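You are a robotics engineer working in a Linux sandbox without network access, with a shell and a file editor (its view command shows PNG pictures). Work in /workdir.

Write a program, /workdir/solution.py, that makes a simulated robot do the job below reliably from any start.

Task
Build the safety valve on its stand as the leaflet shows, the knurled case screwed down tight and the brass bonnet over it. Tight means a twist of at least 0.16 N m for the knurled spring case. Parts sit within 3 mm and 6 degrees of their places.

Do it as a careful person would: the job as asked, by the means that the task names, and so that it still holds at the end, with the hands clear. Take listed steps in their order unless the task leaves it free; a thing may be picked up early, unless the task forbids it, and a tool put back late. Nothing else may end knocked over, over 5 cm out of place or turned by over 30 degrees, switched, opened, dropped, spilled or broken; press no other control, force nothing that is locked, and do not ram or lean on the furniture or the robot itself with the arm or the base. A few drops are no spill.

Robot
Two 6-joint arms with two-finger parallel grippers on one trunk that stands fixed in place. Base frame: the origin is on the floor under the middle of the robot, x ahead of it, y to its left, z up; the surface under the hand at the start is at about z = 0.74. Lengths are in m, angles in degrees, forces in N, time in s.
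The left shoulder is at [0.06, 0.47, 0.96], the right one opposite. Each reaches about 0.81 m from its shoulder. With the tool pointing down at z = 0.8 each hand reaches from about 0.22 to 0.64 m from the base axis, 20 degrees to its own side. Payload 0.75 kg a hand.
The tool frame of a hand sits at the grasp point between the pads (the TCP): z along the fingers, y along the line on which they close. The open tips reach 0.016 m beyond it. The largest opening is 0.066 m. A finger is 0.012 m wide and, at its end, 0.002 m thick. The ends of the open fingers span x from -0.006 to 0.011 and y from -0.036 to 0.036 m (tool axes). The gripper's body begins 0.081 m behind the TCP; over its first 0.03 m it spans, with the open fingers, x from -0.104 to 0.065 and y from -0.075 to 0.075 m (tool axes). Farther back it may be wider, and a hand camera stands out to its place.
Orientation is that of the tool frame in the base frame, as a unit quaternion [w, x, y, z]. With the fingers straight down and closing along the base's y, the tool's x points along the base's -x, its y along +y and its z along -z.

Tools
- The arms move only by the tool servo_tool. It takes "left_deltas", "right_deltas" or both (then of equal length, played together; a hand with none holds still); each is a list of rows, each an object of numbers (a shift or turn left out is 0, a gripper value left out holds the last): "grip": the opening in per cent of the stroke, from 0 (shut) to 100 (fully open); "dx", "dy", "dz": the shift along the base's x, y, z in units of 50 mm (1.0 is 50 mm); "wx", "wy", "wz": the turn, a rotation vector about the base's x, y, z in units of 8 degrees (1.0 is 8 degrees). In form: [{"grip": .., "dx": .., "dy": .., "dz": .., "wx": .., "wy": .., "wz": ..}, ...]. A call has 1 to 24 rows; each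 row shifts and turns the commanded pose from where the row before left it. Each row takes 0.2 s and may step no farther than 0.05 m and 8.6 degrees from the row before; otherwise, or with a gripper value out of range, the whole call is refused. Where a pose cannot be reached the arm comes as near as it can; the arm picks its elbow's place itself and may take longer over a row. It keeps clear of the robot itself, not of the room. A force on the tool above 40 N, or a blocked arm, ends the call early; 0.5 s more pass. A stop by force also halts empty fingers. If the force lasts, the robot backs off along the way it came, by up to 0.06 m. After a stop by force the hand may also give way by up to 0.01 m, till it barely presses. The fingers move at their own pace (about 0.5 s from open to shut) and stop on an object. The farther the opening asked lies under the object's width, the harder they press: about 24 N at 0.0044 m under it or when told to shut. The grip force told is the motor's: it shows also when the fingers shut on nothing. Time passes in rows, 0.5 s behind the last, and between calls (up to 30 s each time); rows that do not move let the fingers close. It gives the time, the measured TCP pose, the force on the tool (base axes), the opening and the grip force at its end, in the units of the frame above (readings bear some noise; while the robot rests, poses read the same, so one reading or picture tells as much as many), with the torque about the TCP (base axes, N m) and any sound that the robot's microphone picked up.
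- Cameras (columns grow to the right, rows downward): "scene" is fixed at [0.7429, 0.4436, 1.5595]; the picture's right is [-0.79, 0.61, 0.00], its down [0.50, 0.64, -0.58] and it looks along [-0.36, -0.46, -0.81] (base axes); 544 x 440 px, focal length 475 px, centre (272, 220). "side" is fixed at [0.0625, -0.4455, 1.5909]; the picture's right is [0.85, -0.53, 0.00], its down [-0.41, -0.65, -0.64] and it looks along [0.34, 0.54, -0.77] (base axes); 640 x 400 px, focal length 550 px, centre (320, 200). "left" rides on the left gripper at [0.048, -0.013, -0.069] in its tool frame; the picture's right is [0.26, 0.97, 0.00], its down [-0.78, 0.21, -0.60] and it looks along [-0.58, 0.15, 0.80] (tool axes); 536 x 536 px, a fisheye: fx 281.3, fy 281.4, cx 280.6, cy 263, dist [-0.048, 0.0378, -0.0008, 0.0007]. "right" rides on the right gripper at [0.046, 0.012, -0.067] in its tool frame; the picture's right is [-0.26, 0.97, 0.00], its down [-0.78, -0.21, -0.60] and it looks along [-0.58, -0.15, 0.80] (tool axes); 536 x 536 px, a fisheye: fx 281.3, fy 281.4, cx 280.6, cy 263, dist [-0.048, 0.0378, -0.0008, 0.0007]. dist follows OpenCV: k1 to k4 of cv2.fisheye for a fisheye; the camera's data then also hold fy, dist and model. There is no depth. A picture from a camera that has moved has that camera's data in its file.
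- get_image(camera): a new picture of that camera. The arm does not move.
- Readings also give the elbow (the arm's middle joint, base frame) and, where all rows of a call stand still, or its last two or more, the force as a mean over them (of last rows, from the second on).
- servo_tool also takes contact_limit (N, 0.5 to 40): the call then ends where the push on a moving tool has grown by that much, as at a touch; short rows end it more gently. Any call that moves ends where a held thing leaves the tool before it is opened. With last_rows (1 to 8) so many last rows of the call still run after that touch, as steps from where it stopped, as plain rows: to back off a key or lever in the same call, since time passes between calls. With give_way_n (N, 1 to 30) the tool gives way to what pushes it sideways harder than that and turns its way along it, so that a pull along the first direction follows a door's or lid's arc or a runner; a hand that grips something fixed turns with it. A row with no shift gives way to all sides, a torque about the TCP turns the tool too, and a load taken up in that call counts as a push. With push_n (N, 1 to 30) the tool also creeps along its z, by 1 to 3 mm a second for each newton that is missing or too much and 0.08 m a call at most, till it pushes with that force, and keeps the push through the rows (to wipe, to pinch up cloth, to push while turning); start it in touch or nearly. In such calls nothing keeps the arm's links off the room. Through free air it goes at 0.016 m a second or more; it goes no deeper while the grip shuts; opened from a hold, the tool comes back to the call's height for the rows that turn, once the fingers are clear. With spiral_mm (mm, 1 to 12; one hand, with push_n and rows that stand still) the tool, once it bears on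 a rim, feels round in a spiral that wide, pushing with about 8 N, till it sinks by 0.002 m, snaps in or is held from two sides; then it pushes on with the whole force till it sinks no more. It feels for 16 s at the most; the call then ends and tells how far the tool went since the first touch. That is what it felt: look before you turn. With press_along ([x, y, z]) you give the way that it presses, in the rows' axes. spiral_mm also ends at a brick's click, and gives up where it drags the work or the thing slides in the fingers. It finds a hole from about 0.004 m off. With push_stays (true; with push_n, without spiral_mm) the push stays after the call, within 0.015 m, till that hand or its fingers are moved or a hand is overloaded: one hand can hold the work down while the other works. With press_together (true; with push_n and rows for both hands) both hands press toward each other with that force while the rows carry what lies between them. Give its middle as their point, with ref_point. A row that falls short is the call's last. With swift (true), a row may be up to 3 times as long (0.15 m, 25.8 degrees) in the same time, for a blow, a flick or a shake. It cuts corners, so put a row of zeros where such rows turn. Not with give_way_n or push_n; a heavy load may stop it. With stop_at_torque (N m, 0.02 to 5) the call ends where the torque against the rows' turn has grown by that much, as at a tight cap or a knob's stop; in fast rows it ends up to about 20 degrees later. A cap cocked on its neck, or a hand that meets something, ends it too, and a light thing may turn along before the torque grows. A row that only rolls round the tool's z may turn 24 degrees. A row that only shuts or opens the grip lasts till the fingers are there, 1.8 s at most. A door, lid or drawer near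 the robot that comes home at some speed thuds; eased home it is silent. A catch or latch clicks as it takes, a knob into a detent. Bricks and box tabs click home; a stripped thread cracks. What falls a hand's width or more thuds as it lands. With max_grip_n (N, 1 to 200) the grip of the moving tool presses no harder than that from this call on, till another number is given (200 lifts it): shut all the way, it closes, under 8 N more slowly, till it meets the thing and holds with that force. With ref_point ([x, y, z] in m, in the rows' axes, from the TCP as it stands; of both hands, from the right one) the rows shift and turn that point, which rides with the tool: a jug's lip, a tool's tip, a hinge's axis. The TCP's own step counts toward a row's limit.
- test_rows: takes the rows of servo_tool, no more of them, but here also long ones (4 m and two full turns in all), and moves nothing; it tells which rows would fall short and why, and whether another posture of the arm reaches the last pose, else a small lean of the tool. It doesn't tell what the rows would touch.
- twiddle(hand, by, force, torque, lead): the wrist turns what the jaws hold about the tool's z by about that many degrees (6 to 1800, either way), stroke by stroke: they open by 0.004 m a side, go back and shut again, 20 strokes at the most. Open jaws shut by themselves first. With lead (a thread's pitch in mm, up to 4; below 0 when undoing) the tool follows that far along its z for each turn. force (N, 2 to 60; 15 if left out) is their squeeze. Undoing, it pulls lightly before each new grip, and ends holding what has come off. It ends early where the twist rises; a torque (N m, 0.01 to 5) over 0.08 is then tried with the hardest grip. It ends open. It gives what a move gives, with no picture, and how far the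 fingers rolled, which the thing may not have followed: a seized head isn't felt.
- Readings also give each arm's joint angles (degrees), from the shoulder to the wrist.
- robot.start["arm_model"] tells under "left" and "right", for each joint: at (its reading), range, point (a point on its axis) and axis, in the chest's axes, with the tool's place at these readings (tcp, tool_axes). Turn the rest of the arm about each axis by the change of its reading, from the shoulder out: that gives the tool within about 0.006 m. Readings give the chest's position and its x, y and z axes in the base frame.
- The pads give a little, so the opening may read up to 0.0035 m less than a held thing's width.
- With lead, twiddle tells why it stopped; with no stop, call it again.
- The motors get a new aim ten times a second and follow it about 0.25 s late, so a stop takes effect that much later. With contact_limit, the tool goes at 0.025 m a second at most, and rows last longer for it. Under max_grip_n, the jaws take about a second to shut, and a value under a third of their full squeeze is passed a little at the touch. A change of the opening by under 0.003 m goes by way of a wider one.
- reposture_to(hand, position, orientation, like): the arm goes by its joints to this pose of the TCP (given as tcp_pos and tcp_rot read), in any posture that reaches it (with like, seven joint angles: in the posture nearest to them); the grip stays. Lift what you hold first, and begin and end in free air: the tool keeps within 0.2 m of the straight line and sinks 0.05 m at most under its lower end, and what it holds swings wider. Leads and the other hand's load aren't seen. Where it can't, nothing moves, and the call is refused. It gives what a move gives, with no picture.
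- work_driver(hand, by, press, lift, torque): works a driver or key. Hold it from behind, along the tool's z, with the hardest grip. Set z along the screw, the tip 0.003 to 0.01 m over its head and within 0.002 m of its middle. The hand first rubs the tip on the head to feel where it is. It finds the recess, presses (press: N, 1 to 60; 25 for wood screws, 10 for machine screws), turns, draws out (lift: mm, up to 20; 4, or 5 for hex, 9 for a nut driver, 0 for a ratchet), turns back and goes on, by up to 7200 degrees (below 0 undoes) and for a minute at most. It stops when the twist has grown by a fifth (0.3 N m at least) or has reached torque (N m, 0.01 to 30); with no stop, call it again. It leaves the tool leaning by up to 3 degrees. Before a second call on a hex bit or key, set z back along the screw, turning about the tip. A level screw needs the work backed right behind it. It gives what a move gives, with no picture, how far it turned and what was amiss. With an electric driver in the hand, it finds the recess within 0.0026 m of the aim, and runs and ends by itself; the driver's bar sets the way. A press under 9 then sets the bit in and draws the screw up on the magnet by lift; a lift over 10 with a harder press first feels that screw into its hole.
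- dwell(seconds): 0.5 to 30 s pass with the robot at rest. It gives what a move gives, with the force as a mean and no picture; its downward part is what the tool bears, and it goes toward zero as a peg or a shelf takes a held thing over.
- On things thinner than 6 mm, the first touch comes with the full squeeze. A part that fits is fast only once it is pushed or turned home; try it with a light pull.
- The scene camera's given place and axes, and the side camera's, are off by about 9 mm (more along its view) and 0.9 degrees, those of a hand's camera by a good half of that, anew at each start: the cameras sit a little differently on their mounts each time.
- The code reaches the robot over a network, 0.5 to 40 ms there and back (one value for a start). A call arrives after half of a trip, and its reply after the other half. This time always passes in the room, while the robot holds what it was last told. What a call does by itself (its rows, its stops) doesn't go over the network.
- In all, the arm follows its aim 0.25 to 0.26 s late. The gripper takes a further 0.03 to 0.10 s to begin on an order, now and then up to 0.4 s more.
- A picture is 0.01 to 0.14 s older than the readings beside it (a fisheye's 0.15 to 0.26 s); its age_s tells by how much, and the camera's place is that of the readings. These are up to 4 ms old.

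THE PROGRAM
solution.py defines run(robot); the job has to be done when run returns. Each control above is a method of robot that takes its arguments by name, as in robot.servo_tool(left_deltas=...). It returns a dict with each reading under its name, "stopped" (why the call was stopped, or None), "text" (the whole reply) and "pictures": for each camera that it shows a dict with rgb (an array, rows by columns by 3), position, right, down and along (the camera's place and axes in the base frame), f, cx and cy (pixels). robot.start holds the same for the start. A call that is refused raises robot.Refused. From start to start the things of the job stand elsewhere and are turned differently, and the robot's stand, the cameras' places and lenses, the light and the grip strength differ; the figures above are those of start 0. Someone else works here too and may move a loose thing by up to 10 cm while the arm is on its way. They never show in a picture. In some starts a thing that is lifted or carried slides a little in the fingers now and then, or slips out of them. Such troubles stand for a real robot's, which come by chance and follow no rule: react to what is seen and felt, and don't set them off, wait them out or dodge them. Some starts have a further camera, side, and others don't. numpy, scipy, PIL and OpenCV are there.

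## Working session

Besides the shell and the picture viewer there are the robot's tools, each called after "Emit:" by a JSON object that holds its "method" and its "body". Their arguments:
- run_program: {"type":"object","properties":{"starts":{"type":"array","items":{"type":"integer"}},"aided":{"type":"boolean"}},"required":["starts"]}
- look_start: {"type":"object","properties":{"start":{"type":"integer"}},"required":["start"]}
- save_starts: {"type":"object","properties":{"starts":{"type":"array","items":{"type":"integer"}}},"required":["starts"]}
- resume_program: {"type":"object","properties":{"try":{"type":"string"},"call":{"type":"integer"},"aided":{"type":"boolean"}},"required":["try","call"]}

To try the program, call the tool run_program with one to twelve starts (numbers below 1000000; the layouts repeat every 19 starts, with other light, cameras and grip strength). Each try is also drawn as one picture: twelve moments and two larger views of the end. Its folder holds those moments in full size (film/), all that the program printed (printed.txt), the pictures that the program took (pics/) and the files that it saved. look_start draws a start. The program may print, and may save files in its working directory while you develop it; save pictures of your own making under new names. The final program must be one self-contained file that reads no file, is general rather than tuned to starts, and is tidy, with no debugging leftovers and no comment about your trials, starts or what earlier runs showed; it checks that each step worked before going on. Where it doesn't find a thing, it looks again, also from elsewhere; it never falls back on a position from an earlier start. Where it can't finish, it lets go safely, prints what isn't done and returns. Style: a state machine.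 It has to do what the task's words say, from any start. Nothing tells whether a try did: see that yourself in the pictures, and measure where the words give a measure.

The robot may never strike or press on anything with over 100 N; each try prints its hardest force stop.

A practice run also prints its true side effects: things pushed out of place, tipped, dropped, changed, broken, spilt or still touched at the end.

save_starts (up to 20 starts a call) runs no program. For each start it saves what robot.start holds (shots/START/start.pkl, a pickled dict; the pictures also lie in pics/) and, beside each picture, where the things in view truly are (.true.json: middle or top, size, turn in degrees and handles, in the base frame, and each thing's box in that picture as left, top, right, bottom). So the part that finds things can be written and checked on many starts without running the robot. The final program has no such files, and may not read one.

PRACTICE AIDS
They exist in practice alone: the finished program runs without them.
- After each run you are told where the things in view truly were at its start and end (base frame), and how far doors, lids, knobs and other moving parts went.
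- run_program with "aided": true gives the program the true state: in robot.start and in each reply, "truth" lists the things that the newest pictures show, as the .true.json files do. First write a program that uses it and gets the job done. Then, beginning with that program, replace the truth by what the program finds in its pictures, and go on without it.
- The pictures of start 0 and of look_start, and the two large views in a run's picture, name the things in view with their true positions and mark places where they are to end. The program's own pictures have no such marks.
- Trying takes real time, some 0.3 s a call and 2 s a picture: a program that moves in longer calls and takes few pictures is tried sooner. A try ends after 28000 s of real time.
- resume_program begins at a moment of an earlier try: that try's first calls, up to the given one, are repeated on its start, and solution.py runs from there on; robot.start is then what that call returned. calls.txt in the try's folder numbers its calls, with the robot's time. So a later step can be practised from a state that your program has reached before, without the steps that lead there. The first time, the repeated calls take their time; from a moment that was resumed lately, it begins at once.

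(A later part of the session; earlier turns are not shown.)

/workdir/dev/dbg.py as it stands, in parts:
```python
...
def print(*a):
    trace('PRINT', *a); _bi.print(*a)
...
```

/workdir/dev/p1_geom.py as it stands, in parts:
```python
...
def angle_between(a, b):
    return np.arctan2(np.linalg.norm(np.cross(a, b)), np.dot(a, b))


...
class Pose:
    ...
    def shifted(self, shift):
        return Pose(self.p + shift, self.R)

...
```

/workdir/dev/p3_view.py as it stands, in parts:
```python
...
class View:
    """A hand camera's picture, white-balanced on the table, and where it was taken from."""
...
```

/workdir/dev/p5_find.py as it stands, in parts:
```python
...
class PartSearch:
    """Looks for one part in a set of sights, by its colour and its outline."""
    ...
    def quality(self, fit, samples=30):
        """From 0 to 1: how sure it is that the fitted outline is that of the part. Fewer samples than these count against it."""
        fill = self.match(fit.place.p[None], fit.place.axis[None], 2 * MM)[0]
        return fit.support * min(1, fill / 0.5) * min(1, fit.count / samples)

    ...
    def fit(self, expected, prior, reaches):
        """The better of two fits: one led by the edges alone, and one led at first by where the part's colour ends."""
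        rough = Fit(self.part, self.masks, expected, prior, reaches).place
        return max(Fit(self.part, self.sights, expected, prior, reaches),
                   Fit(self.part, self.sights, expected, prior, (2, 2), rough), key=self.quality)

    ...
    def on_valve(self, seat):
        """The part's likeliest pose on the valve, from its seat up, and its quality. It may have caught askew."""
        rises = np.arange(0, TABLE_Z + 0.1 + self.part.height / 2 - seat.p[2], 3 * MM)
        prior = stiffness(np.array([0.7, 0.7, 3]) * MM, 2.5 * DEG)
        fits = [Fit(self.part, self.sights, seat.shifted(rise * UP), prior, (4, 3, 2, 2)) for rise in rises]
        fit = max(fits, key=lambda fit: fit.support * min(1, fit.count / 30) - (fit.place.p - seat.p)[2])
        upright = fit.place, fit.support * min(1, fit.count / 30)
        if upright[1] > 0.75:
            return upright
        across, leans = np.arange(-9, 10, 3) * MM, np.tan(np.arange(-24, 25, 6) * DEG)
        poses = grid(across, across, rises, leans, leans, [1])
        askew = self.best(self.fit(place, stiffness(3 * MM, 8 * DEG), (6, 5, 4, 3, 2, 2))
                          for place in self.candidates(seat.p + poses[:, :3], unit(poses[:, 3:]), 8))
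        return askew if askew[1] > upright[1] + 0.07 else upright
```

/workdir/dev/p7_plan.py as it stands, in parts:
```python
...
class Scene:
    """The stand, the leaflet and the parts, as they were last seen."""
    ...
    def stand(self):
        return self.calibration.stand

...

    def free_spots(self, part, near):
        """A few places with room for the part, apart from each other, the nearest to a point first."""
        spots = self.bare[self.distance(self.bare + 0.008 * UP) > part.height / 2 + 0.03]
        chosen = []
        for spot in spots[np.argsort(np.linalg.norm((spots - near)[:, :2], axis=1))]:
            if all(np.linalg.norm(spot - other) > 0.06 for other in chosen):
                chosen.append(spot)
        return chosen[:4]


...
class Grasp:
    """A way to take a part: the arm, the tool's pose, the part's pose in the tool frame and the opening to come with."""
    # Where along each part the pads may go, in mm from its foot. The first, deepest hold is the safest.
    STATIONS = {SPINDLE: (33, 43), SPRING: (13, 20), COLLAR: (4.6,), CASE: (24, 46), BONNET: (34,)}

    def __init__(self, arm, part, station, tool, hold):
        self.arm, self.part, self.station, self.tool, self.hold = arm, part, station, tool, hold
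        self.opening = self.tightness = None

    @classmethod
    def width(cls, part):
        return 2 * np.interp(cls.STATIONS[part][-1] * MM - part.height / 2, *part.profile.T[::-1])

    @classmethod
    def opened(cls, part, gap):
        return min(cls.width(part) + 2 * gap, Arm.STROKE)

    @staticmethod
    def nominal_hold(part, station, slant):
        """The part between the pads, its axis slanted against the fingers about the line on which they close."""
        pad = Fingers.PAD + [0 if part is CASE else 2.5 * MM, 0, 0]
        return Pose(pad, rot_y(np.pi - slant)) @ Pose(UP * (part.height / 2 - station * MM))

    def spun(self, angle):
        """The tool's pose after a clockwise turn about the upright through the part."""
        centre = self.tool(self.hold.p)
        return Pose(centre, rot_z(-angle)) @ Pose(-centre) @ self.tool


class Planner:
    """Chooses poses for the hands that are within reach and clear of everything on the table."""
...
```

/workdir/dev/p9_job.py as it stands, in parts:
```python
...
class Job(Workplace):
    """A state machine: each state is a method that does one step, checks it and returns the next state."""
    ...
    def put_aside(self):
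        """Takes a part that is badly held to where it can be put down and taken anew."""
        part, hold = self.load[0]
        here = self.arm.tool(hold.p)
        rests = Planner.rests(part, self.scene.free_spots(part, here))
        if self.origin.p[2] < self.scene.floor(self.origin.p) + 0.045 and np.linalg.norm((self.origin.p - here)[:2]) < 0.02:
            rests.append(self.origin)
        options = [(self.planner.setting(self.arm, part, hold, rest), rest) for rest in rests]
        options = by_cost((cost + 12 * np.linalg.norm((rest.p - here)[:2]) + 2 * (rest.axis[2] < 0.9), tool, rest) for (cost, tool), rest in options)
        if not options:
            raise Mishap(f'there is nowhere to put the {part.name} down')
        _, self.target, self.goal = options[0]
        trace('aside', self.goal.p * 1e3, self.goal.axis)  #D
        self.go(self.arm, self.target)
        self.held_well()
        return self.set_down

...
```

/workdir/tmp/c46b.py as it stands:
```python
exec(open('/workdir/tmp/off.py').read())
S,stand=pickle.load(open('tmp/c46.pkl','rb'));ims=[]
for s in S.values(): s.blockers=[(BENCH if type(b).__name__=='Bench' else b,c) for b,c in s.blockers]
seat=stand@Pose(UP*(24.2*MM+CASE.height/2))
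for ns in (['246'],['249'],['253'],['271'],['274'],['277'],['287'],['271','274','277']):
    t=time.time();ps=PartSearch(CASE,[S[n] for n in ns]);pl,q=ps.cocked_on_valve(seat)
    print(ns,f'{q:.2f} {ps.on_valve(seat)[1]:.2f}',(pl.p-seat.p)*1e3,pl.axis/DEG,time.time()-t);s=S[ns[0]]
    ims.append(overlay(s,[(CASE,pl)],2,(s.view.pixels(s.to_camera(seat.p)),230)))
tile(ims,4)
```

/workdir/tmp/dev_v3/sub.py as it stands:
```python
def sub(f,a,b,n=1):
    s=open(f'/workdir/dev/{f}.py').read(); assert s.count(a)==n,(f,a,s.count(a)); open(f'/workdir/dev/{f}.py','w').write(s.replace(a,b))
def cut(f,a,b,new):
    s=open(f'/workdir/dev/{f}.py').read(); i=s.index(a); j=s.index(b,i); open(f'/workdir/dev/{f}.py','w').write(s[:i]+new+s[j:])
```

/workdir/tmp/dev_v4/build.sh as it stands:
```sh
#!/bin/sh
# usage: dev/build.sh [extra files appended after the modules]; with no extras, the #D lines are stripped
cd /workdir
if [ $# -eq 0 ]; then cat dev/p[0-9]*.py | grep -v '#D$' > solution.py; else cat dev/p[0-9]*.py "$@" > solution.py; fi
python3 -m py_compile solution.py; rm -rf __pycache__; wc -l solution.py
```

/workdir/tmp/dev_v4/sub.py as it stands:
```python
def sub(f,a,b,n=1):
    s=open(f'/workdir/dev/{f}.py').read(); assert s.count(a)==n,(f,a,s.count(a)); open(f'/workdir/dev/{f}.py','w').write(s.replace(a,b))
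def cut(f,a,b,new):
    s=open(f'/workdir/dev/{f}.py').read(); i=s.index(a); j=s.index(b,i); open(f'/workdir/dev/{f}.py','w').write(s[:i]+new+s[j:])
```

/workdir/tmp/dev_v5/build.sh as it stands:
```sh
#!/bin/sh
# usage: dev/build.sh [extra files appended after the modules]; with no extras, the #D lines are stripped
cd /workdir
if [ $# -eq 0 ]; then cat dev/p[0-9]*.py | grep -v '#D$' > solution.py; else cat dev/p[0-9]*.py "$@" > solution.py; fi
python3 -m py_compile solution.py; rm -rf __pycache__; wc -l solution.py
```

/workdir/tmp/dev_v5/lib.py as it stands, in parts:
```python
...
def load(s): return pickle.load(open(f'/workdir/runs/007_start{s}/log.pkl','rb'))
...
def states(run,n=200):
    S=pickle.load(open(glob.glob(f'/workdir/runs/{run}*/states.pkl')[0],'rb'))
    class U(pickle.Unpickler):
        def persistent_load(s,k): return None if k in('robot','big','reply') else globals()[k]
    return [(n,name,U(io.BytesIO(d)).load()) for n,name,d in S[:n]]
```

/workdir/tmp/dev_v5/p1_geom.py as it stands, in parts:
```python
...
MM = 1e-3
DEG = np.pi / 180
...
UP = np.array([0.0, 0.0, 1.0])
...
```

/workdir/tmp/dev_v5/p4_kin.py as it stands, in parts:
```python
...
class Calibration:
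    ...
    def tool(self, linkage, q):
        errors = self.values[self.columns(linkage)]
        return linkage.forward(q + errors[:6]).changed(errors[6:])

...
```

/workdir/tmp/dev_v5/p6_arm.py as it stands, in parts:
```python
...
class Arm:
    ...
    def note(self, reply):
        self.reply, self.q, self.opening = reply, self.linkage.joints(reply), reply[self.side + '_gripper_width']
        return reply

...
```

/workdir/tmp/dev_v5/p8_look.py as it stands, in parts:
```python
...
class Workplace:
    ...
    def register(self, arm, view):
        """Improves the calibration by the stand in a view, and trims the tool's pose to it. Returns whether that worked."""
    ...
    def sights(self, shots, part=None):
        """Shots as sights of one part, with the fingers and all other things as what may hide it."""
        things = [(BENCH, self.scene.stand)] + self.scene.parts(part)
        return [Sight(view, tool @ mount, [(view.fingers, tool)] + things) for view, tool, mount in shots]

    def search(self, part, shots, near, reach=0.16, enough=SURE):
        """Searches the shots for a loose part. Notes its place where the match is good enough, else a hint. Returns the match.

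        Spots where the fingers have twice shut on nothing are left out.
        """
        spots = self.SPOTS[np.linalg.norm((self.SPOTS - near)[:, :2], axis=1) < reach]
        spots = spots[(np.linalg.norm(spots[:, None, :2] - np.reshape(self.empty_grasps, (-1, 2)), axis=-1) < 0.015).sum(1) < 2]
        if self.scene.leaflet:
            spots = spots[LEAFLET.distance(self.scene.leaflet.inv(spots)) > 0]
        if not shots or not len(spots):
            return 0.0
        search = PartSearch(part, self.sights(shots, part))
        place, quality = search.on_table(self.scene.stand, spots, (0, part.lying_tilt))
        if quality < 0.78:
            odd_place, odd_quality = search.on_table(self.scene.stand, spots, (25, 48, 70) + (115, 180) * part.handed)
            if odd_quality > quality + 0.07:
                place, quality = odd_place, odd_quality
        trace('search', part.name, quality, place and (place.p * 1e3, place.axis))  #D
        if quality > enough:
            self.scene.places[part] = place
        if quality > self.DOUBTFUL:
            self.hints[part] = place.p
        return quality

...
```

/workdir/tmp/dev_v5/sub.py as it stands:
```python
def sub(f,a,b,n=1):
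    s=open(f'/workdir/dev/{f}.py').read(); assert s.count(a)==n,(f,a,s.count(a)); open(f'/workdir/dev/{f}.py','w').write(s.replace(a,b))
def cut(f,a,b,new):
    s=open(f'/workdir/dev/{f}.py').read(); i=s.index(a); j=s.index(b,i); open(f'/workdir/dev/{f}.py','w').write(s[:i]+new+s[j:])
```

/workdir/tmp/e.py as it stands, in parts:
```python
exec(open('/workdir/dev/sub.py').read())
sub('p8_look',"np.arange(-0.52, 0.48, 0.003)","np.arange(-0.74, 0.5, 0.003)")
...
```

View /workdir/tmp/a.png

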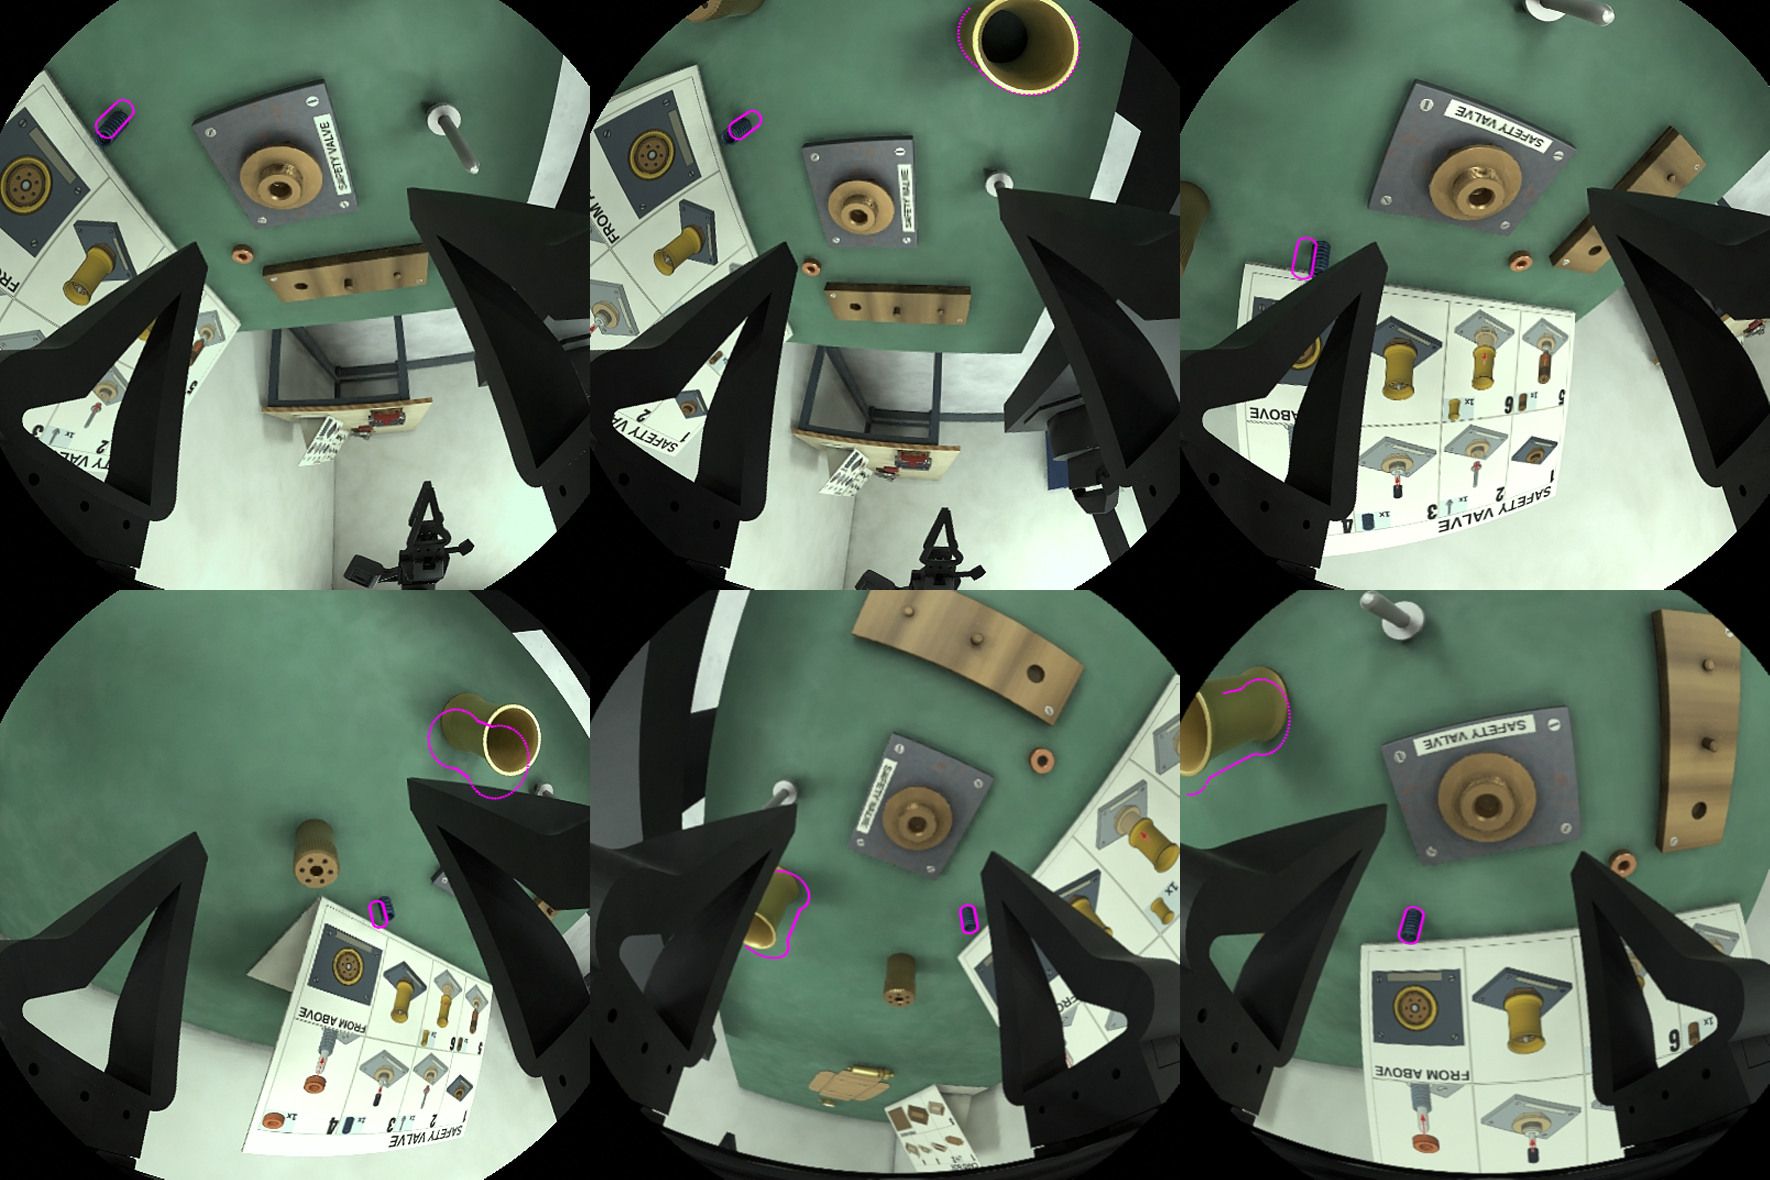

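```bash
cd /workdir; sed -i "s#S=pickle.load(open(glob.glob(f'/workdir/runs/{run}\*/states.pkl')\[0\],'rb'))#S=pickle.load(open(sorted(glob.glob(f'/workdir/runs/{run}*/states.pkl'),key=len)[0],'rb'))#" dev/lib.py; grep -n "states.pkl" dev/lib.py; python3 - <<'E'
exec(open('dev/sub.py').read())
sub('p5_find','''        return fit.support * min(1, fill / 0.5) * min(1, fit.count / samples)''','''        return (fit.support * min(1, fill / 0.5) + max(0, fill - 0.62)) * min(1, fit.count / samples)''')
sub('p5_find','''"""From 0 to 1: how sure''','''"""From 0 to about 1: how sure''')
sub('p8_look','if quality < 0.78:','if quality < 0.9:')
sub('p7_plan','''        for spot in spots[np.argsort(np.linalg.norm((spots - near)[:, :2], axis=1))]:''','''        for spot in spots[np.argsort(self.detour(spots, near))]:''')
sub('p7_plan','''    def free_spots(self, part, near):''','''    @staticmethod
    def detour(spots, start):
        """How far spots are from a point. Being near the table's edge, where a part could roll off, counts as farther."""
        return np.linalg.norm((spots - start)[..., :2], axis=-1) + 3 * np.maximum(0.29 - spots[..., 0], 0)

    def free_spots(self, part, near):''')
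sub('p9_job','''12 * np.linalg.norm((rest.p - here)[:2])''','''12 * Scene.detour(rest.p, here)''')
E
cat > tmp/insp.py <<'E'
exec(open('/workdir/dev/lib.py').read())
import os
for run in sorted(os.listdir('runs'))[int(sys.argv[1])::2]:
    if run[:3] not in ('023',) and run not in ('022_start8','022_start9'): continue
    st,L=pickle.load(open(f'runs/{run}/log.pkl','rb'));S=states(run)
    for (a,name,d),(b,_,d2) in zip(S,S[1:]):
        if name!='inspect': continue
        job=Job.__new__(Job);job.__dict__.update(d);job.planner=None;shots=[];part=job.part
        trace=lambda *a:None
        for k in range(a,b):
            if L[k][0]=='get_image':
                side=L[k][1]['camera'];arm=[x for x in job.arms if x.side==side][0];arm.note(L[k-1][2])
                v=View(L[k][2]['pictures'][side],arm.opening);job.register(arm,v);shots.append((v,arm.tool,arm.mount))
        seat=job.scene.on_valve(part,Scene.SEATS);out=[]
        for n in range(1,len(shots)+1):
            pl,q=PartSearch(part,job.sights(shots[:n],part)).on_valve(seat);out.append(f'{q:.2f} {((pl.p-seat.p)*1e3).round(1)} {angle_between(pl.axis,UP)/DEG:.0f}')
        print(run,part.name,'built' if part in d2['built'] else 'ABSENT',' | '.join(out),flush=True)
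E
export OMP_NUM_THREADS=1 OPENBLAS_NUM_THREADS=1; (python3 tmp/insp.py 0 > tmp/o0 & python3 tmp/insp.py 1 > tmp/o1; wait); cat tmp/o0 tmp/o1
```

```text
23:    S=pickle.load(open(sorted(glob.glob(f'/workdir/runs/{run}*/states.pkl'),key=len)[0],'rb'))
022_start8 spindle built 0.85 [0.1 0.2 0.5] 0
022_start8 spring built 0.89 [ 0.2 -0.3  0.2] 0
022_start8 collar built 0.91 [-0.2 -0.2  0.8] 2
022_start8 spring case built 0.87 [-0.4 -0.4  6.2] 0
022_start8 spring case built 0.93 [-0.4 -0.4  0.3] 0
022_start8 bonnet built 0.81 [-0.7 -0.1  0.4] 2
023_start0 spindle built 0.88 [-0.  -0.1  0.3] 0
023_start0 spring ABSENT 0.41 [-0.   0.1 -0.1] 2 | 0.36 [-0.1  0.4  0.7] 3 | 0.40 [-0.4 -0.1  1.2] 2
023_start0 spring built 0.99 [-0.2  0.1 -0.5] 0
023_start0 collar ABSENT 0.33 [-0.2 -0.6  3.5] 1 | 0.29 [-0.4 -0.7  3.7] 1 | 0.25 [ 0.2  0.3 -0.1] 1
023_start0 collar built 0.86 [-0.2  0.   0.6] 2
023_start0 spring case ABSENT 0.39 [ 0.1  0.  -2.6] 4 | 0.31 [ 0.1 -0.1  0.3] 2 | 0.31 [ 0.6 -0.7  3.8] 2
023_start0 spring case built 0.89 [-0.1 -0.2  5.7] 0
023_start0 spring case built 0.86 [-0.5  0.2  0.1] 0
023_start0 bonnet built 0.85 [-0.3  1.2 -0.3] 0
023_start17 spindle ABSENT 0.39 [ 5.8 -6.7 -1. ] 31 | 0.43 [ 0.3 -9.1  3.2] 29 | 0.39 [ 4.4 -8.  -2.4] 28
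023_start17 spindle built 0.91 [ 0.2 -0.4  0.2] 0
023_start17 spring ABSENT 0.38 [ 0.1 -0.1  0.2] 1 | 0.38 [ 0.5 -0.1 -0.4] 2 | 0.35 [ 0.6 -1.  -1.9] 2
023_start17 spring built 0.98 [-0.3  0.3 -0.4] 1
023_start17 collar ABSENT 0.32 [-0.2  0.1  3.5] 1 | 0.30 [0.1 0.3 2.8] 1 | 0.30 [0.4 0.3 2.1] 1
023_start17 collar built 0.85 [-0.1 -0.1  0.2] 2
023_start17 spring case ABSENT 0.28 [ 0.1 -0.1 -3. ] 4 | 0.32 [ 0.4  0.2 -3.8] 3 | 0.23 [ 0.3  0.4 -6.2] 1
023_start17 spring case built 0.87 [-0.3 -0.4  6.1] 0
023_start17 spring case built 0.94 [-0.3 -0.3  0.1] 0
023_start17 bonnet ABSENT 0.39 [-0.9 -0.1  2.4] 3 | 0.35 [-0.2 -0.2  1. ] 3 | 0.35 [-0.8  0.2 -0.5] 2
023_start17 bonnet built 0.87 [-0.7 -0.5  0. ] 1
022_start9 spindle built 0.91 [-0.3  0.2  0.4] 0
022_start9 spring built 0.95 [-0.2  0.5 -0.5] 1
022_start9 collar built 0.85 [-0.3  0.3 -0.1] 2
022_start9 spring case built 0.89 [-0.3 -0.1  6. ] 0
022_start9 spring case built 0.93 [-0.4 -0.2  0.1] 1
022_start9 bonnet built 0.84 [-0.8 -0.1  0.3] 2
023_start16 spindle ABSENT 0.53 [ 7.  -1.7  1.3] 27 | 0.39 [ 8.6  8.5 -2.3] 24 | 0.27 [-0.1  0.  11.3] 4
023_start16 spindle built 0.85 [0.2 0.1 0.5] 0
023_start16 spring ABSENT 0.44 [ 0.4 -0.4  1.7] 2 | 0.44 [ 0.7  0.4 -0.5] 1 | 0.39 [ 0.9  0.4 -1.1] 1
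023_start16 spring built 0.88 [0.8 0.1 1.1] 2
023_start16 collar ABSENT 0.42 [-0.6  0.6  3.2] 1 | 0.38 [-0.4  0.4  2.6] 1 | 0.39 [-0.7  0.5  3.1] 2
023_start18 spindle ABSENT 0.45 [ 7.5 -0.6 -0.3] 26 | 0.39 [-6.1  7.8 17.7] 39 | 0.37 [-4.4  6.4 16. ] 37
023_start18 spindle built 0.83 [0.1 0.  0.8] 0
023_start18 spring built 0.94 [ 0.4 -0.6 -0.3] 2
023_start18 collar built 0.88 [-0.4  0.2  0.9] 2
023_start18 spring case built 0.86 [-0.2  0.2  6.2] 0
023_start18 spring case built 0.85 [-0.2  0.2  0.1] 1
023_start18 bonnet ABSENT 0.42 [-0.4 -0.6  4.2] 4 | 0.37 [-0.9 -0.8  1. ] 1 | 0.35 [-0.3 -0.9  0.1] 1
023_start18 bonnet built 0.85 [-0.5  1.2 -0.1] 0
```

```bash
cd /workdir
cat dev/inj.py; cat dev/tr.sh; cat > dev/inj2.py <<'E'
CAP = 1500
_ins, _aim = Job.insert, Job.aim
_PLAN = {'spindle': [(3, 0)], 'spring': [(5, 1)], 'collar': [(3, 1)], 'spring case': [(2.2, 0), (4, 1)], 'bonnet': [(7, 1)]}
_cur = [None]
def _insert(self):
    todo = _PLAN.get(self.part.name)
    _cur[0] = todo.pop(0) if todo else None
    old = Scene.SLACKS[self.part]
    if _cur[0]:
        trace('INJECTED offset', _cur[0])
        if _cur[0][1]: Scene.SLACKS[self.part] = 500
    try: return _ins(self)
    finally: Scene.SLACKS[self.part] = old; _cur[0] = None
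_insert.__name__ = 'insert'
def _aim2(self):
    target, foot = _aim(self)
    if _cur[0] and getattr(self, '_n', 0) >= 0 and (self.arm.tool(foot) - target(foot))[2] < (Scene.ENTRIES[self.part] - Scene.LANDINGS[self.part]) * MM + 0.036:
        a = self.scene.stand.p[1] * 1000
        target = target.shifted(np.array([np.cos(a), np.sin(a), 0]) * _cur[0][0] * MM)
    return target, foot
Job.insert, Job.aim = _insert, _aim2
E
dev/build.sh dev/dbg.py dev/inj2.py
```

```text
CAP = 1700
import random as _rnd
_inner = run
def run(robot):
    _rnd.seed(str(robot.start['left_tcp_pos']) + str(robot.start['right_joint angles']))
    INJECT.clear(); INJECT.update({p.name: [_rnd.choice([('take', .7), ('take', .95), ('carry', .3), ('carry', .5), ('carry', .7)])] for p in PARTS})
    _inner(robot)
#!/bin/sh
# usage: tr.sh RUN [from,to] : the trace without picture/register lines
grep -v '\[pic\|register' /workdir/runs/$1/trace.txt | sed 's/array//g; s/np.float64//g; s/\([0-9]\.[0-9][0-9]\)[0-9]*/\1/g' | cut -c1-160 | sed -n "${2:-1,\$}p"
1947 solution.py
```

Emit:
{"method": "run_program", "body": {"starts": [46,44,3], "aided": true}}

```text
start 46: the program ran to its end; ended at 537 s after 325 calls; force stops 0; side effects: none; picture: runs/026_start46/film.png
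truly, at the start (base frame, m): valve spindle middle [0.31, -0.182, 0.776], turned 18.0 degrees; valve spring middle [0.305, 0.138, 0.755], turned 5.0 degrees; spring collar middle [0.325, 0.18, 0.744], turned 84.0 degrees; brass bonnet middle [0.515, -0.032, 0.778], turned 94.0 degrees; knurled spring case middle [0.473, -0.192, 0.77], turned 166.0 degrees; safety valve leaflet middle [0.726, -0.154, 0.873], turned -102.0 degrees
truly, at the end (base frame, m): valve spindle middle [0.405, -0.075, 0.8], turned 16.0 degrees; valve spring middle [0.404, -0.075, 0.796], turned -54.0 degrees; spring collar middle [0.405, -0.075, 0.816], turned 20.0 degrees; brass bonnet middle [0.405, -0.075, 0.802], turned 88.0 degrees; knurled spring case middle [0.405, -0.075, 0.795], turned -168.0 degrees
insert: the spindle did not go home
approach: the spring is not where it was
The valve is built; the case holds 0.24 N m.
cpu 60

start 44: the program ran to its end; ended at 604 s after 382 calls; force stops 0; side effects: none; picture: runs/026_start44/film.png
truly, at the start (base frame, m): valve spindle middle [0.263, -0.119, 0.776], turned -167.0 degrees; valve spring middle [0.341, 0.141, 0.755], turned -130.0 degrees; spring collar middle [0.437, 0.079, 0.758], turned -135.0 degrees; brass bonnet middle [0.54, -0.148, 0.778], turned 154.0 degrees; knurled spring case middle [0.456, -0.174, 0.77], turned -68.0 degrees; safety valve leaflet middle [0.747, -0.085, 0.873], turned -96.0 degrees
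truly, at the end (base frame, m): valve spindle middle [0.405, -0.075, 0.8], turned 174.0 degrees; valve spring middle [0.404, -0.075, 0.796], turned 43.0 degrees; spring collar middle [0.404, -0.075, 0.816], turned -174.0 degrees; brass bonnet middle [0.405, -0.075, 0.802], turned 169.0 degrees; knurled spring case middle [0.405, -0.075, 0.795], turned -37.0 degrees
approach: the collar is not where it was
take: the right arm was stopped: stopped in row 10 (right hand): the held thing left the tool; the commanded pose is now the measured one
The valve is built; the case holds 0.26 N m.
cpu 84

start 3: the program ran to its end; ended at 632 s after 424 calls; force stops 0; side effects: none; picture: runs/026_start3/film.png
truly, at the start (base frame, m): valve spindle middle [0.501, 0.002, 0.776], turned -112.0 degrees; valve spring middle [0.365, 0.185, 0.755], turned -62.0 degrees; spring collar middle [0.553, 0.153, 0.744], turned -95.0 degrees; brass bonnet middle [0.34, 0.069, 0.778], turned -140.0 degrees; knurled spring case middle [0.294, -0.125, 0.77], turned 47.0 degrees; safety valve leaflet middle [0.755, 0.0, 0.873], turned -105.0 degrees
truly, at the end (base frame, m): valve spindle middle [0.455, 0.075, 0.8], turned -122.0 degrees; valve spring middle [0.456, 0.075, 0.796], turned -9.0 degrees; spring collar middle [0.455, 0.075, 0.816], turned -94.0 degrees; brass bonnet middle [0.455, 0.075, 0.802], turned -127.0 degrees; knurled spring case middle [0.455, 0.075, 0.795], turned 94.0 degrees; steam whistle middle [0.625, -0.565, 0.754], turned -82.0 degrees
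truly, parts that move: card box left front ear turns from 90 (shut) to 0 (open) degrees: 0 at the start, 0 to 0 on the way, 0 at the end
inspect: the collar is not on the valve
insert: the spring case did not go home
The valve is built; the case holds 0.28 N m.
cpu 62
```

```bash
cd /workdir; for r in 026_start46 026_start44 026_start3; do echo "#### $r"; dev/tr.sh $r | grep -E "INJECTED|centred|seated|PRINT|inspect|stopped|aside|search" | cut -c1-140; done
```

```text
#### 026_start46
search bonnet 0.99 (([512.63, -27.78, 778.39]), ([0., 0., 1.]))
search spring case 1.12 (([ 472.53, -188.09,  770.65]), ([0., 0., 1.]))
search collar 0.70 (([321.  , 181.51, 744.27]), ([0., 0., 1.]))
search spring 0.86 (([300.65, 139.34, 754.68]), ([-0.,  0.,  1.]))
search spindle 1.06 (([ 308.85, -180.12,  776.32]), ([0., 0., 1.]))
search collar 1.00 (([320.88, 182.06, 744.49]), ([-0., -0.,  1.]))
INJECTED offset (3, 0)
centred True [ 0.04 -0.6  14.45] [0.05 0.45 0.  ]
seated [ 4.46  5.5  10.47] [1.5, -0.1, 12.4] 7.70
PRINT insert: the spindle did not go home
centred True [ 0.27 -0.78 17.38] [-0.02  0.06  0.  ]
seated [ 0.65  0.86 -1.11] [0.7, -0.5, 4.7] 7.50
== inspect call 91 spindle t=157 cpu=47
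inspect spindle 0.91 (([0.19, 0.1 , 0.32]), (0.41))
PRINT approach: the spring is not where it was
search spring 1.11 (([371.74, 156.2 , 754.93]), ([0., 0., 1.]))
INJECTED offset (5, 1)
centred True [-0.07 -0.19 62.94] [-0.76  1.06  0.  ]
seated [-0.29 -4.92 55.96] [0.6, -1.3, 10.4] 15.60
== inspect call 144 spring t=230 cpu=52
inspect spring 0.97 (([-0.1 ,  0.13, -2.34]), (0.41))
INJECTED offset (3, 1)
centred True [ 0.1   0.58 30.97] [-1.03  0.15  0.  ]
seated [ 1.34 -1.15  1.85] [0.8, 2.2, 4.5] 21.80
== inspect call 175 collar t=270 cpu=54
inspect collar 0.87 (([-0.34,  0.4 ,  0.23]), (1.33))
INJECTED offset (2.2, 0)
centred True [ 0.26 -0.11 12.59] [0.06 0.49 0.  ]
seated [ 1.94 -0.14  0.04] [1.5, 1.6, 3.9] 39.10
== inspect call 213 spring case t=315 cpu=56
inspect spring case 0.91 (([-0.39, -0.41,  6.29]), (0.30))
   [stopped 275 stopped in row 18 (right hand): the torque grew by the amount asked; the commanded pose is now the measured on ]
== inspect call 286 spring case t=492 cpu=58
inspect spring case 0.95 (([-0.38, -0.38,  0.37]), (0.05))
INJECTED offset (7, 1)
centred True [-0.12 -0.36 65.05] [ 0.21 -0.14  0.  ]
seated [ 3.93  1.6  60.11] [1.4, 0.0, 1.2] 47.60
== inspect call 321 bonnet t=532 cpu=60
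inspect bonnet 0.86 (([-0.05,  0.34,  0.27]), (0.67))
PRINT The valve is built; the case holds 0.24 N m.
#### 026_start44
search bonnet 0.88 (([ 540.76, -141.86,  778.42]), ([-0.,  0.,  1.]))
search spring case 1.05 (([ 457.61, -169.  ,  770.32]), ([0., 0., 1.]))
search collar 0.77 (([434.85,  84.  , 758.  ]), ([0., 0., 1.]))
search spring 0.92 (([338.24, 145.02, 754.78]), ([-0.,  0.,  1.]))
search spindle 1.00 (([ 262.71, -115.71,  776.23]), ([-0.,  0.,  1.]))
INJECTED offset (3, 0)
centred True [-0.18 -0.51 14.94] [-0.19  0.01  0.  ]
seated [-1.47  2.18  0.42] [-0.2, 0.7, 4.3] 7.90
== inspect call 78 spindle t=136 cpu=60
inspect spindle 0.79 (([ 0.49, -0.04,  0.95]), (2.22))
INJECTED offset (5, 1)
centred True [-0.25  0.09 56.67] [0. 0. 0.]
seated [ 1.51 -3.87 54.76] [1.1, 0.0, 5.9] 15.60
== inspect call 107 spring t=176 cpu=63
inspect spring 0.67 (([ 1.58, -8.59, 38.85]), (20.45))
inspect spring 0.64 (([ 0.05, -7.56, 46.09]), (8.95))
inspect spring 0.75 (([  0.81, -10.66,  44.75]), (43.74))
centred True [-0.43  0.69 58.08] [ 0.33 -0.27  0.  ]
seated [-0.24  0.58  0.82] [-1.3, -1.5, 5.1] 15.40
== inspect call 145 spring t=234 cpu=70
inspect spring 0.96 (([-0.31,  0.38, -0.44]), (1.08))
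PRINT approach: the collar is not where it was
search collar 0.86 (([405.96,  83.01, 758.47]), ([-0., -0.,  1.]))
INJECTED offset (3, 1)
centred True [-0.04  0.02 26.09] [0.06 0.42 0.  ]
seated [ 0.73 -0.75  1.58] [-0.6, 0.2, 6.9] 21.40
== inspect call 195 collar t=299 cpu=75
inspect collar 0.85 (([-0.8 ,  0.26, -0.03]), (1.97))
   [stopped 217 stopped in row 10 (right hand): the held thing left the tool; the commanded pose is now the measured one ]
PRINT take: the right arm was stopped: stopped in row 10 (right hand): the held thing left the tool; the commanded pose is now the measured 
search spring case 1.01 (([ 457.95, -174.58,  769.97]), ([ 0., -0.,  1.]))
INJECTED offset (2.2, 0)
centred True [ 0.07  0.08 13.45] [0.24 0.2  0.  ]
seated [-0.33  3.05 -0.6 ] [0.6, 1.3, 4.8] 39.90
== inspect call 264 spring case t=383 cpu=80
inspect spring case 0.85 (([-0.19, -0.44,  5.98]), (0.56))
   [stopped 330 stopped in row 18 (right hand): the torque grew by the amount asked; the commanded pose is now the measured on ]
== inspect call 342 spring case t=558 cpu=81
inspect spring case 0.91 (([-0.13, -0.41, -0.02]), (0.28))
INJECTED offset (7, 1)
centred True [-0.03 -0.53 65.84] [ 0.32 -0.21  0.  ]
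seated [ 1.93  3.39 60.91] [-2.0, -1.9, 8.9] 48.30
== inspect call 378 bonnet t=597 cpu=83
inspect bonnet 0.86 (([-0.46, -0.23, -0.21]), (1.34))
PRINT The valve is built; the case holds 0.26 N m.
#### 026_start3
search bonnet 1.02 (([337.2 ,  67.36, 778.59]), ([-0.,  0.,  1.]))
search spring case 1.03 (([ 291.21, -126.23,  770.97]), ([-0., -0.,  1.]))
search collar 0.86 (([550.64, 151.4 , 744.35]), ([-0., -0.,  1.]))
search spring 1.02 (([362.45, 182.94, 754.81]), ([-0., -0.,  1.]))
search spindle 1.03 (([498.32,   0.27, 776.27]), ([-0.,  0.,  1.]))
INJECTED offset (3, 0)
centred True [ 0.77  0.19 15.15] [-0.43  0.26  0.  ]
seated [2.44 1.1  1.32] [0.0, 2.6, 6.2] 8.10
== inspect call 75 spindle t=133 cpu=39
inspect spindle 0.86 (([-0.18,  0.15,  0.96]), (0.08))
INJECTED offset (5, 1)
centred True [-0.03 -0.67 58.93] [0.   0.55 0.  ]
seated [ 3.17 -3.31 55.8 ] [0.0, 1.5, 9.4] 15.60
== inspect call 109 spring t=172 cpu=41
inspect spring 0.87 (([  2.86, -11.77,  42.73]), (37.28))
centred True [-0.05 -0.64 60.12] [0.17 0.15 0.  ]
seated [-0.3   0.27 -0.09] [-1.4, 1.3, 3.5] 15.60
== inspect call 144 spring t=212 cpu=44
inspect spring 0.96 (([ 0.16,  0.32, -1.95]), (0.43))
INJECTED offset (3, 1)
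centred True [-0.11  0.64 30.31] [ 0.15 -0.19  0.  ]
seated [ 3.35 -2.96 25.68] [-1.7, 2.6, 6.7] 21.90
== inspect call 174 collar t=247 cpu=46
inspect collar 0.35 (([ 0.07, -0.21,  1.49]), (0.24))
inspect collar 0.31 (([-0.14, -0.24,  1.65]), (0.65))
inspect collar 0.30 (([-0.04, -0.19,  1.68]), (0.33))
PRINT inspect: the collar is not on the valve
search collar 0.89 (([507.3 , -24.92, 744.59]), ([ 0., -0.,  1.]))
centred True [-0.66 -0.01 28.19] [-0.13 -0.14  0.  ]
seated [1.13 0.95 0.74] [-1.1, -0.4, 2.5] 22.00
== inspect call 224 collar t=316 cpu=52
inspect collar 0.91 (([0.19, 0.09, 0.81]), (1.44))
INJECTED offset (2.2, 0)
centred True [ 0.16 -0.75 13.53] [ 0.19 -0.52  0.  ]
seated [ 2.99 -2.23  4.8 ] [-2.2, 2.7, 5.6] 39.70
PRINT insert: the spring case did not go home
INJECTED offset (4, 1)
centred True [-0.75  0.36 15.84] [ 0.36 -0.21  0.  ]
seated [ 1.99 -2.22  5.71] [-2.9, 4.0, 6.2] 39.50
== inspect call 276 spring case t=379 cpu=55
inspect spring case 0.96 (([-0.6 , -6.23, 11.14]), (3.57))
centred True [ 0.13 -0.36 13.45] [-0.18  0.01  0.  ]
seated [ 0.73 -0.32  0.08] [-2.3, 2.2, 6.6] 39.10
== inspect call 312 spring case t=418 cpu=58
inspect spring case 0.85 (([-0.29,  0.09,  6.03]), (0.28))
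   [stopped 375 stopped in row 17 (left hand): the torque grew by the amount asked; the commanded pose is now the measured one ]
== inspect call 390 spring case t=592 cpu=59
inspect spring case 0.87 (([-0.36,  0.13,  0.08]), (0.46))
INJECTED offset (7, 1)
centred True [-0.37  0.24 66.33] [0.24 0.36 0.  ]
seated [ 0.64 -0.98 61.81] [-2.7, 2.2, 5.0] 47.40
== inspect call 420 bonnet t=625 cpu=61
inspect bonnet 0.86 (([-0.18,  0.56,  0.38]), (1.35))
PRINT The valve is built; the case holds 0.28 N m.
```

```bash
cd /workdir; python3 - <<'E'
exec(open('dev/sub.py').read())
sub('p5_find','np.arange(-9, 10, 3) * MM, np.tan(np.arange(-24, 25, 6) * DEG)','np.arange(-12, 13, 3) * MM, np.tan(np.arange(-40, 41, 8) * DEG)')
E
python3 tmp/c46b.py 2>/dev/null | head -1
cat > dev/inj3.py <<'E'
CAP = 1500
_plan, _grasps = Job.plan, Planner.grasps
_FORCE = {'spindle': 'move_neighbour', 'spring': 'shove', 'collar': 'shove', 'spring case': 'shove'}
def _plan2(self):
    forced = _FORCE.pop(self.part.name, None)
    if forced:
        trace('INJECTED', forced, self.scene.places[self.part].p * 1e3)
        return getattr(self, forced)
    return _plan(self)
_plan2.__name__ = 'plan'
def _grasps2(self, part, place, stations=None, slants=Planner.SLANTS):
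    if stations: slants = slants[1:]
    return _grasps(self, part, place, stations, slants)
Job.plan, Planner.grasps = _plan2, _grasps2
E
dev/build.sh dev/dbg.py dev/inj3.py
```

```text
1940 solution.py
```

Emit:
{"method": "run_program", "body": {"starts": [4,46,3], "aided": true}}

```text
start 4: the program ran to its end; ended at 730 s after 452 calls; force stops 0; side effects: none; picture: runs/027_start4/film.png
truly, at the start (base frame, m): valve spindle middle [0.457, -0.135, 0.776], turned -100.0 degrees; valve spring middle [0.38, -0.066, 0.748], turned -179.0 degrees; spring collar middle [0.479, 0.264, 0.744], turned -70.0 degrees; brass bonnet middle [0.285, -0.029, 0.778], turned 83.0 degrees; knurled spring case middle [0.499, -0.017, 0.77], turned -62.0 degrees; safety valve leaflet middle [0.724, 0.077, 0.873], turned -93.0 degrees
truly, at the end (base frame, m): valve spindle middle [0.405, 0.025, 0.8], turned -76.0 degrees; valve spring middle [0.405, 0.026, 0.796], turned -57.0 degrees; spring collar middle [0.405, 0.026, 0.816], turned -97.0 degrees; brass bonnet middle [0.405, 0.024, 0.802], turned 96.0 degrees; knurled spring case middle [0.405, 0.025, 0.795], turned 62.0 degrees; steam whistle middle [0.575, -0.615, 0.754], turned -82.0 degrees
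take: the left arm was stopped: stopped in row 10 (left hand): the held thing left the tool; the commanded pose is now the measured one
take: the left arm was stopped: stopped in row 10 (left hand): the held thing left the tool; the commanded pose is now the measured one
The valve is built; the case holds 0.25 N m.
cpu 65

start 46: the program ran to its end; ended at 738 s after 442 calls; force stops 0; side effects: none; picture: runs/027_start46/film.png
truly, at the start (base frame, m): valve spindle middle [0.31, -0.182, 0.776], turned 18.0 degrees; valve spring middle [0.305, 0.138, 0.755], turned 5.0 degrees; spring collar middle [0.325, 0.18, 0.744], turned 84.0 degrees; brass bonnet middle [0.515, -0.032, 0.778], turned 94.0 degrees; knurled spring case middle [0.473, -0.192, 0.77], turned 166.0 degrees; safety valve leaflet middle [0.726, -0.154, 0.873], turned -102.0 degrees
truly, at the end (base frame, m): valve spindle middle [0.405, -0.075, 0.8], turned -15.0 degrees; valve spring middle [0.404, -0.075, 0.796], turned 122.0 degrees; spring collar middle [0.405, -0.075, 0.816], turned 136.0 degrees; brass bonnet middle [0.405, -0.075, 0.802], turned 101.0 degrees; knurled spring case middle [0.405, -0.075, 0.795], turned 147.0 degrees
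insert: the spindle did not go home
The valve is built; the case holds 0.38 N m.
cpu 78

start 3: the program ran to its end; ended at 686 s after 424 calls; force stops 0; side effects: none; picture: runs/027_start3/film.png
truly, at the start (base frame, m): valve spindle middle [0.501, 0.002, 0.776], turned -112.0 degrees; valve spring middle [0.365, 0.185, 0.755], turned -62.0 degrees; spring collar middle [0.553, 0.153, 0.744], turned -95.0 degrees; brass bonnet middle [0.34, 0.069, 0.778], turned -140.0 degrees; knurled spring case middle [0.294, -0.125, 0.77], turned 47.0 degrees; safety valve leaflet middle [0.755, 0.0, 0.873], turned -105.0 degrees
truly, at the end (base frame, m): valve spindle middle [0.455, 0.075, 0.8], turned -62.0 degrees; valve spring middle [0.456, 0.074, 0.796], turned -17.0 degrees; spring collar middle [0.456, 0.075, 0.816], turned -115.0 degrees; brass bonnet middle [0.456, 0.074, 0.802], turned -126.0 degrees; knurled spring case middle [0.455, 0.075, 0.795], turned 61.0 degrees; steam whistle middle [0.625, -0.565, 0.754], turned -82.0 degrees; card box left front ear middle [0.541, -0.713, 0.741], turned to 0.0 degrees (shut 90.0, open 0.0)
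truly, parts that move: card box left front ear turns from 90 (shut) to 0 (open) degrees: 0 at the start, 0 to 0 on the way, 0 at the end
insert: the spindle did not go home
insert: the spindle did not go home
insert: the spindle did not go home
insert: the spindle did not go home
The valve is built; the case holds 0.38 N m.
cpu 55
```

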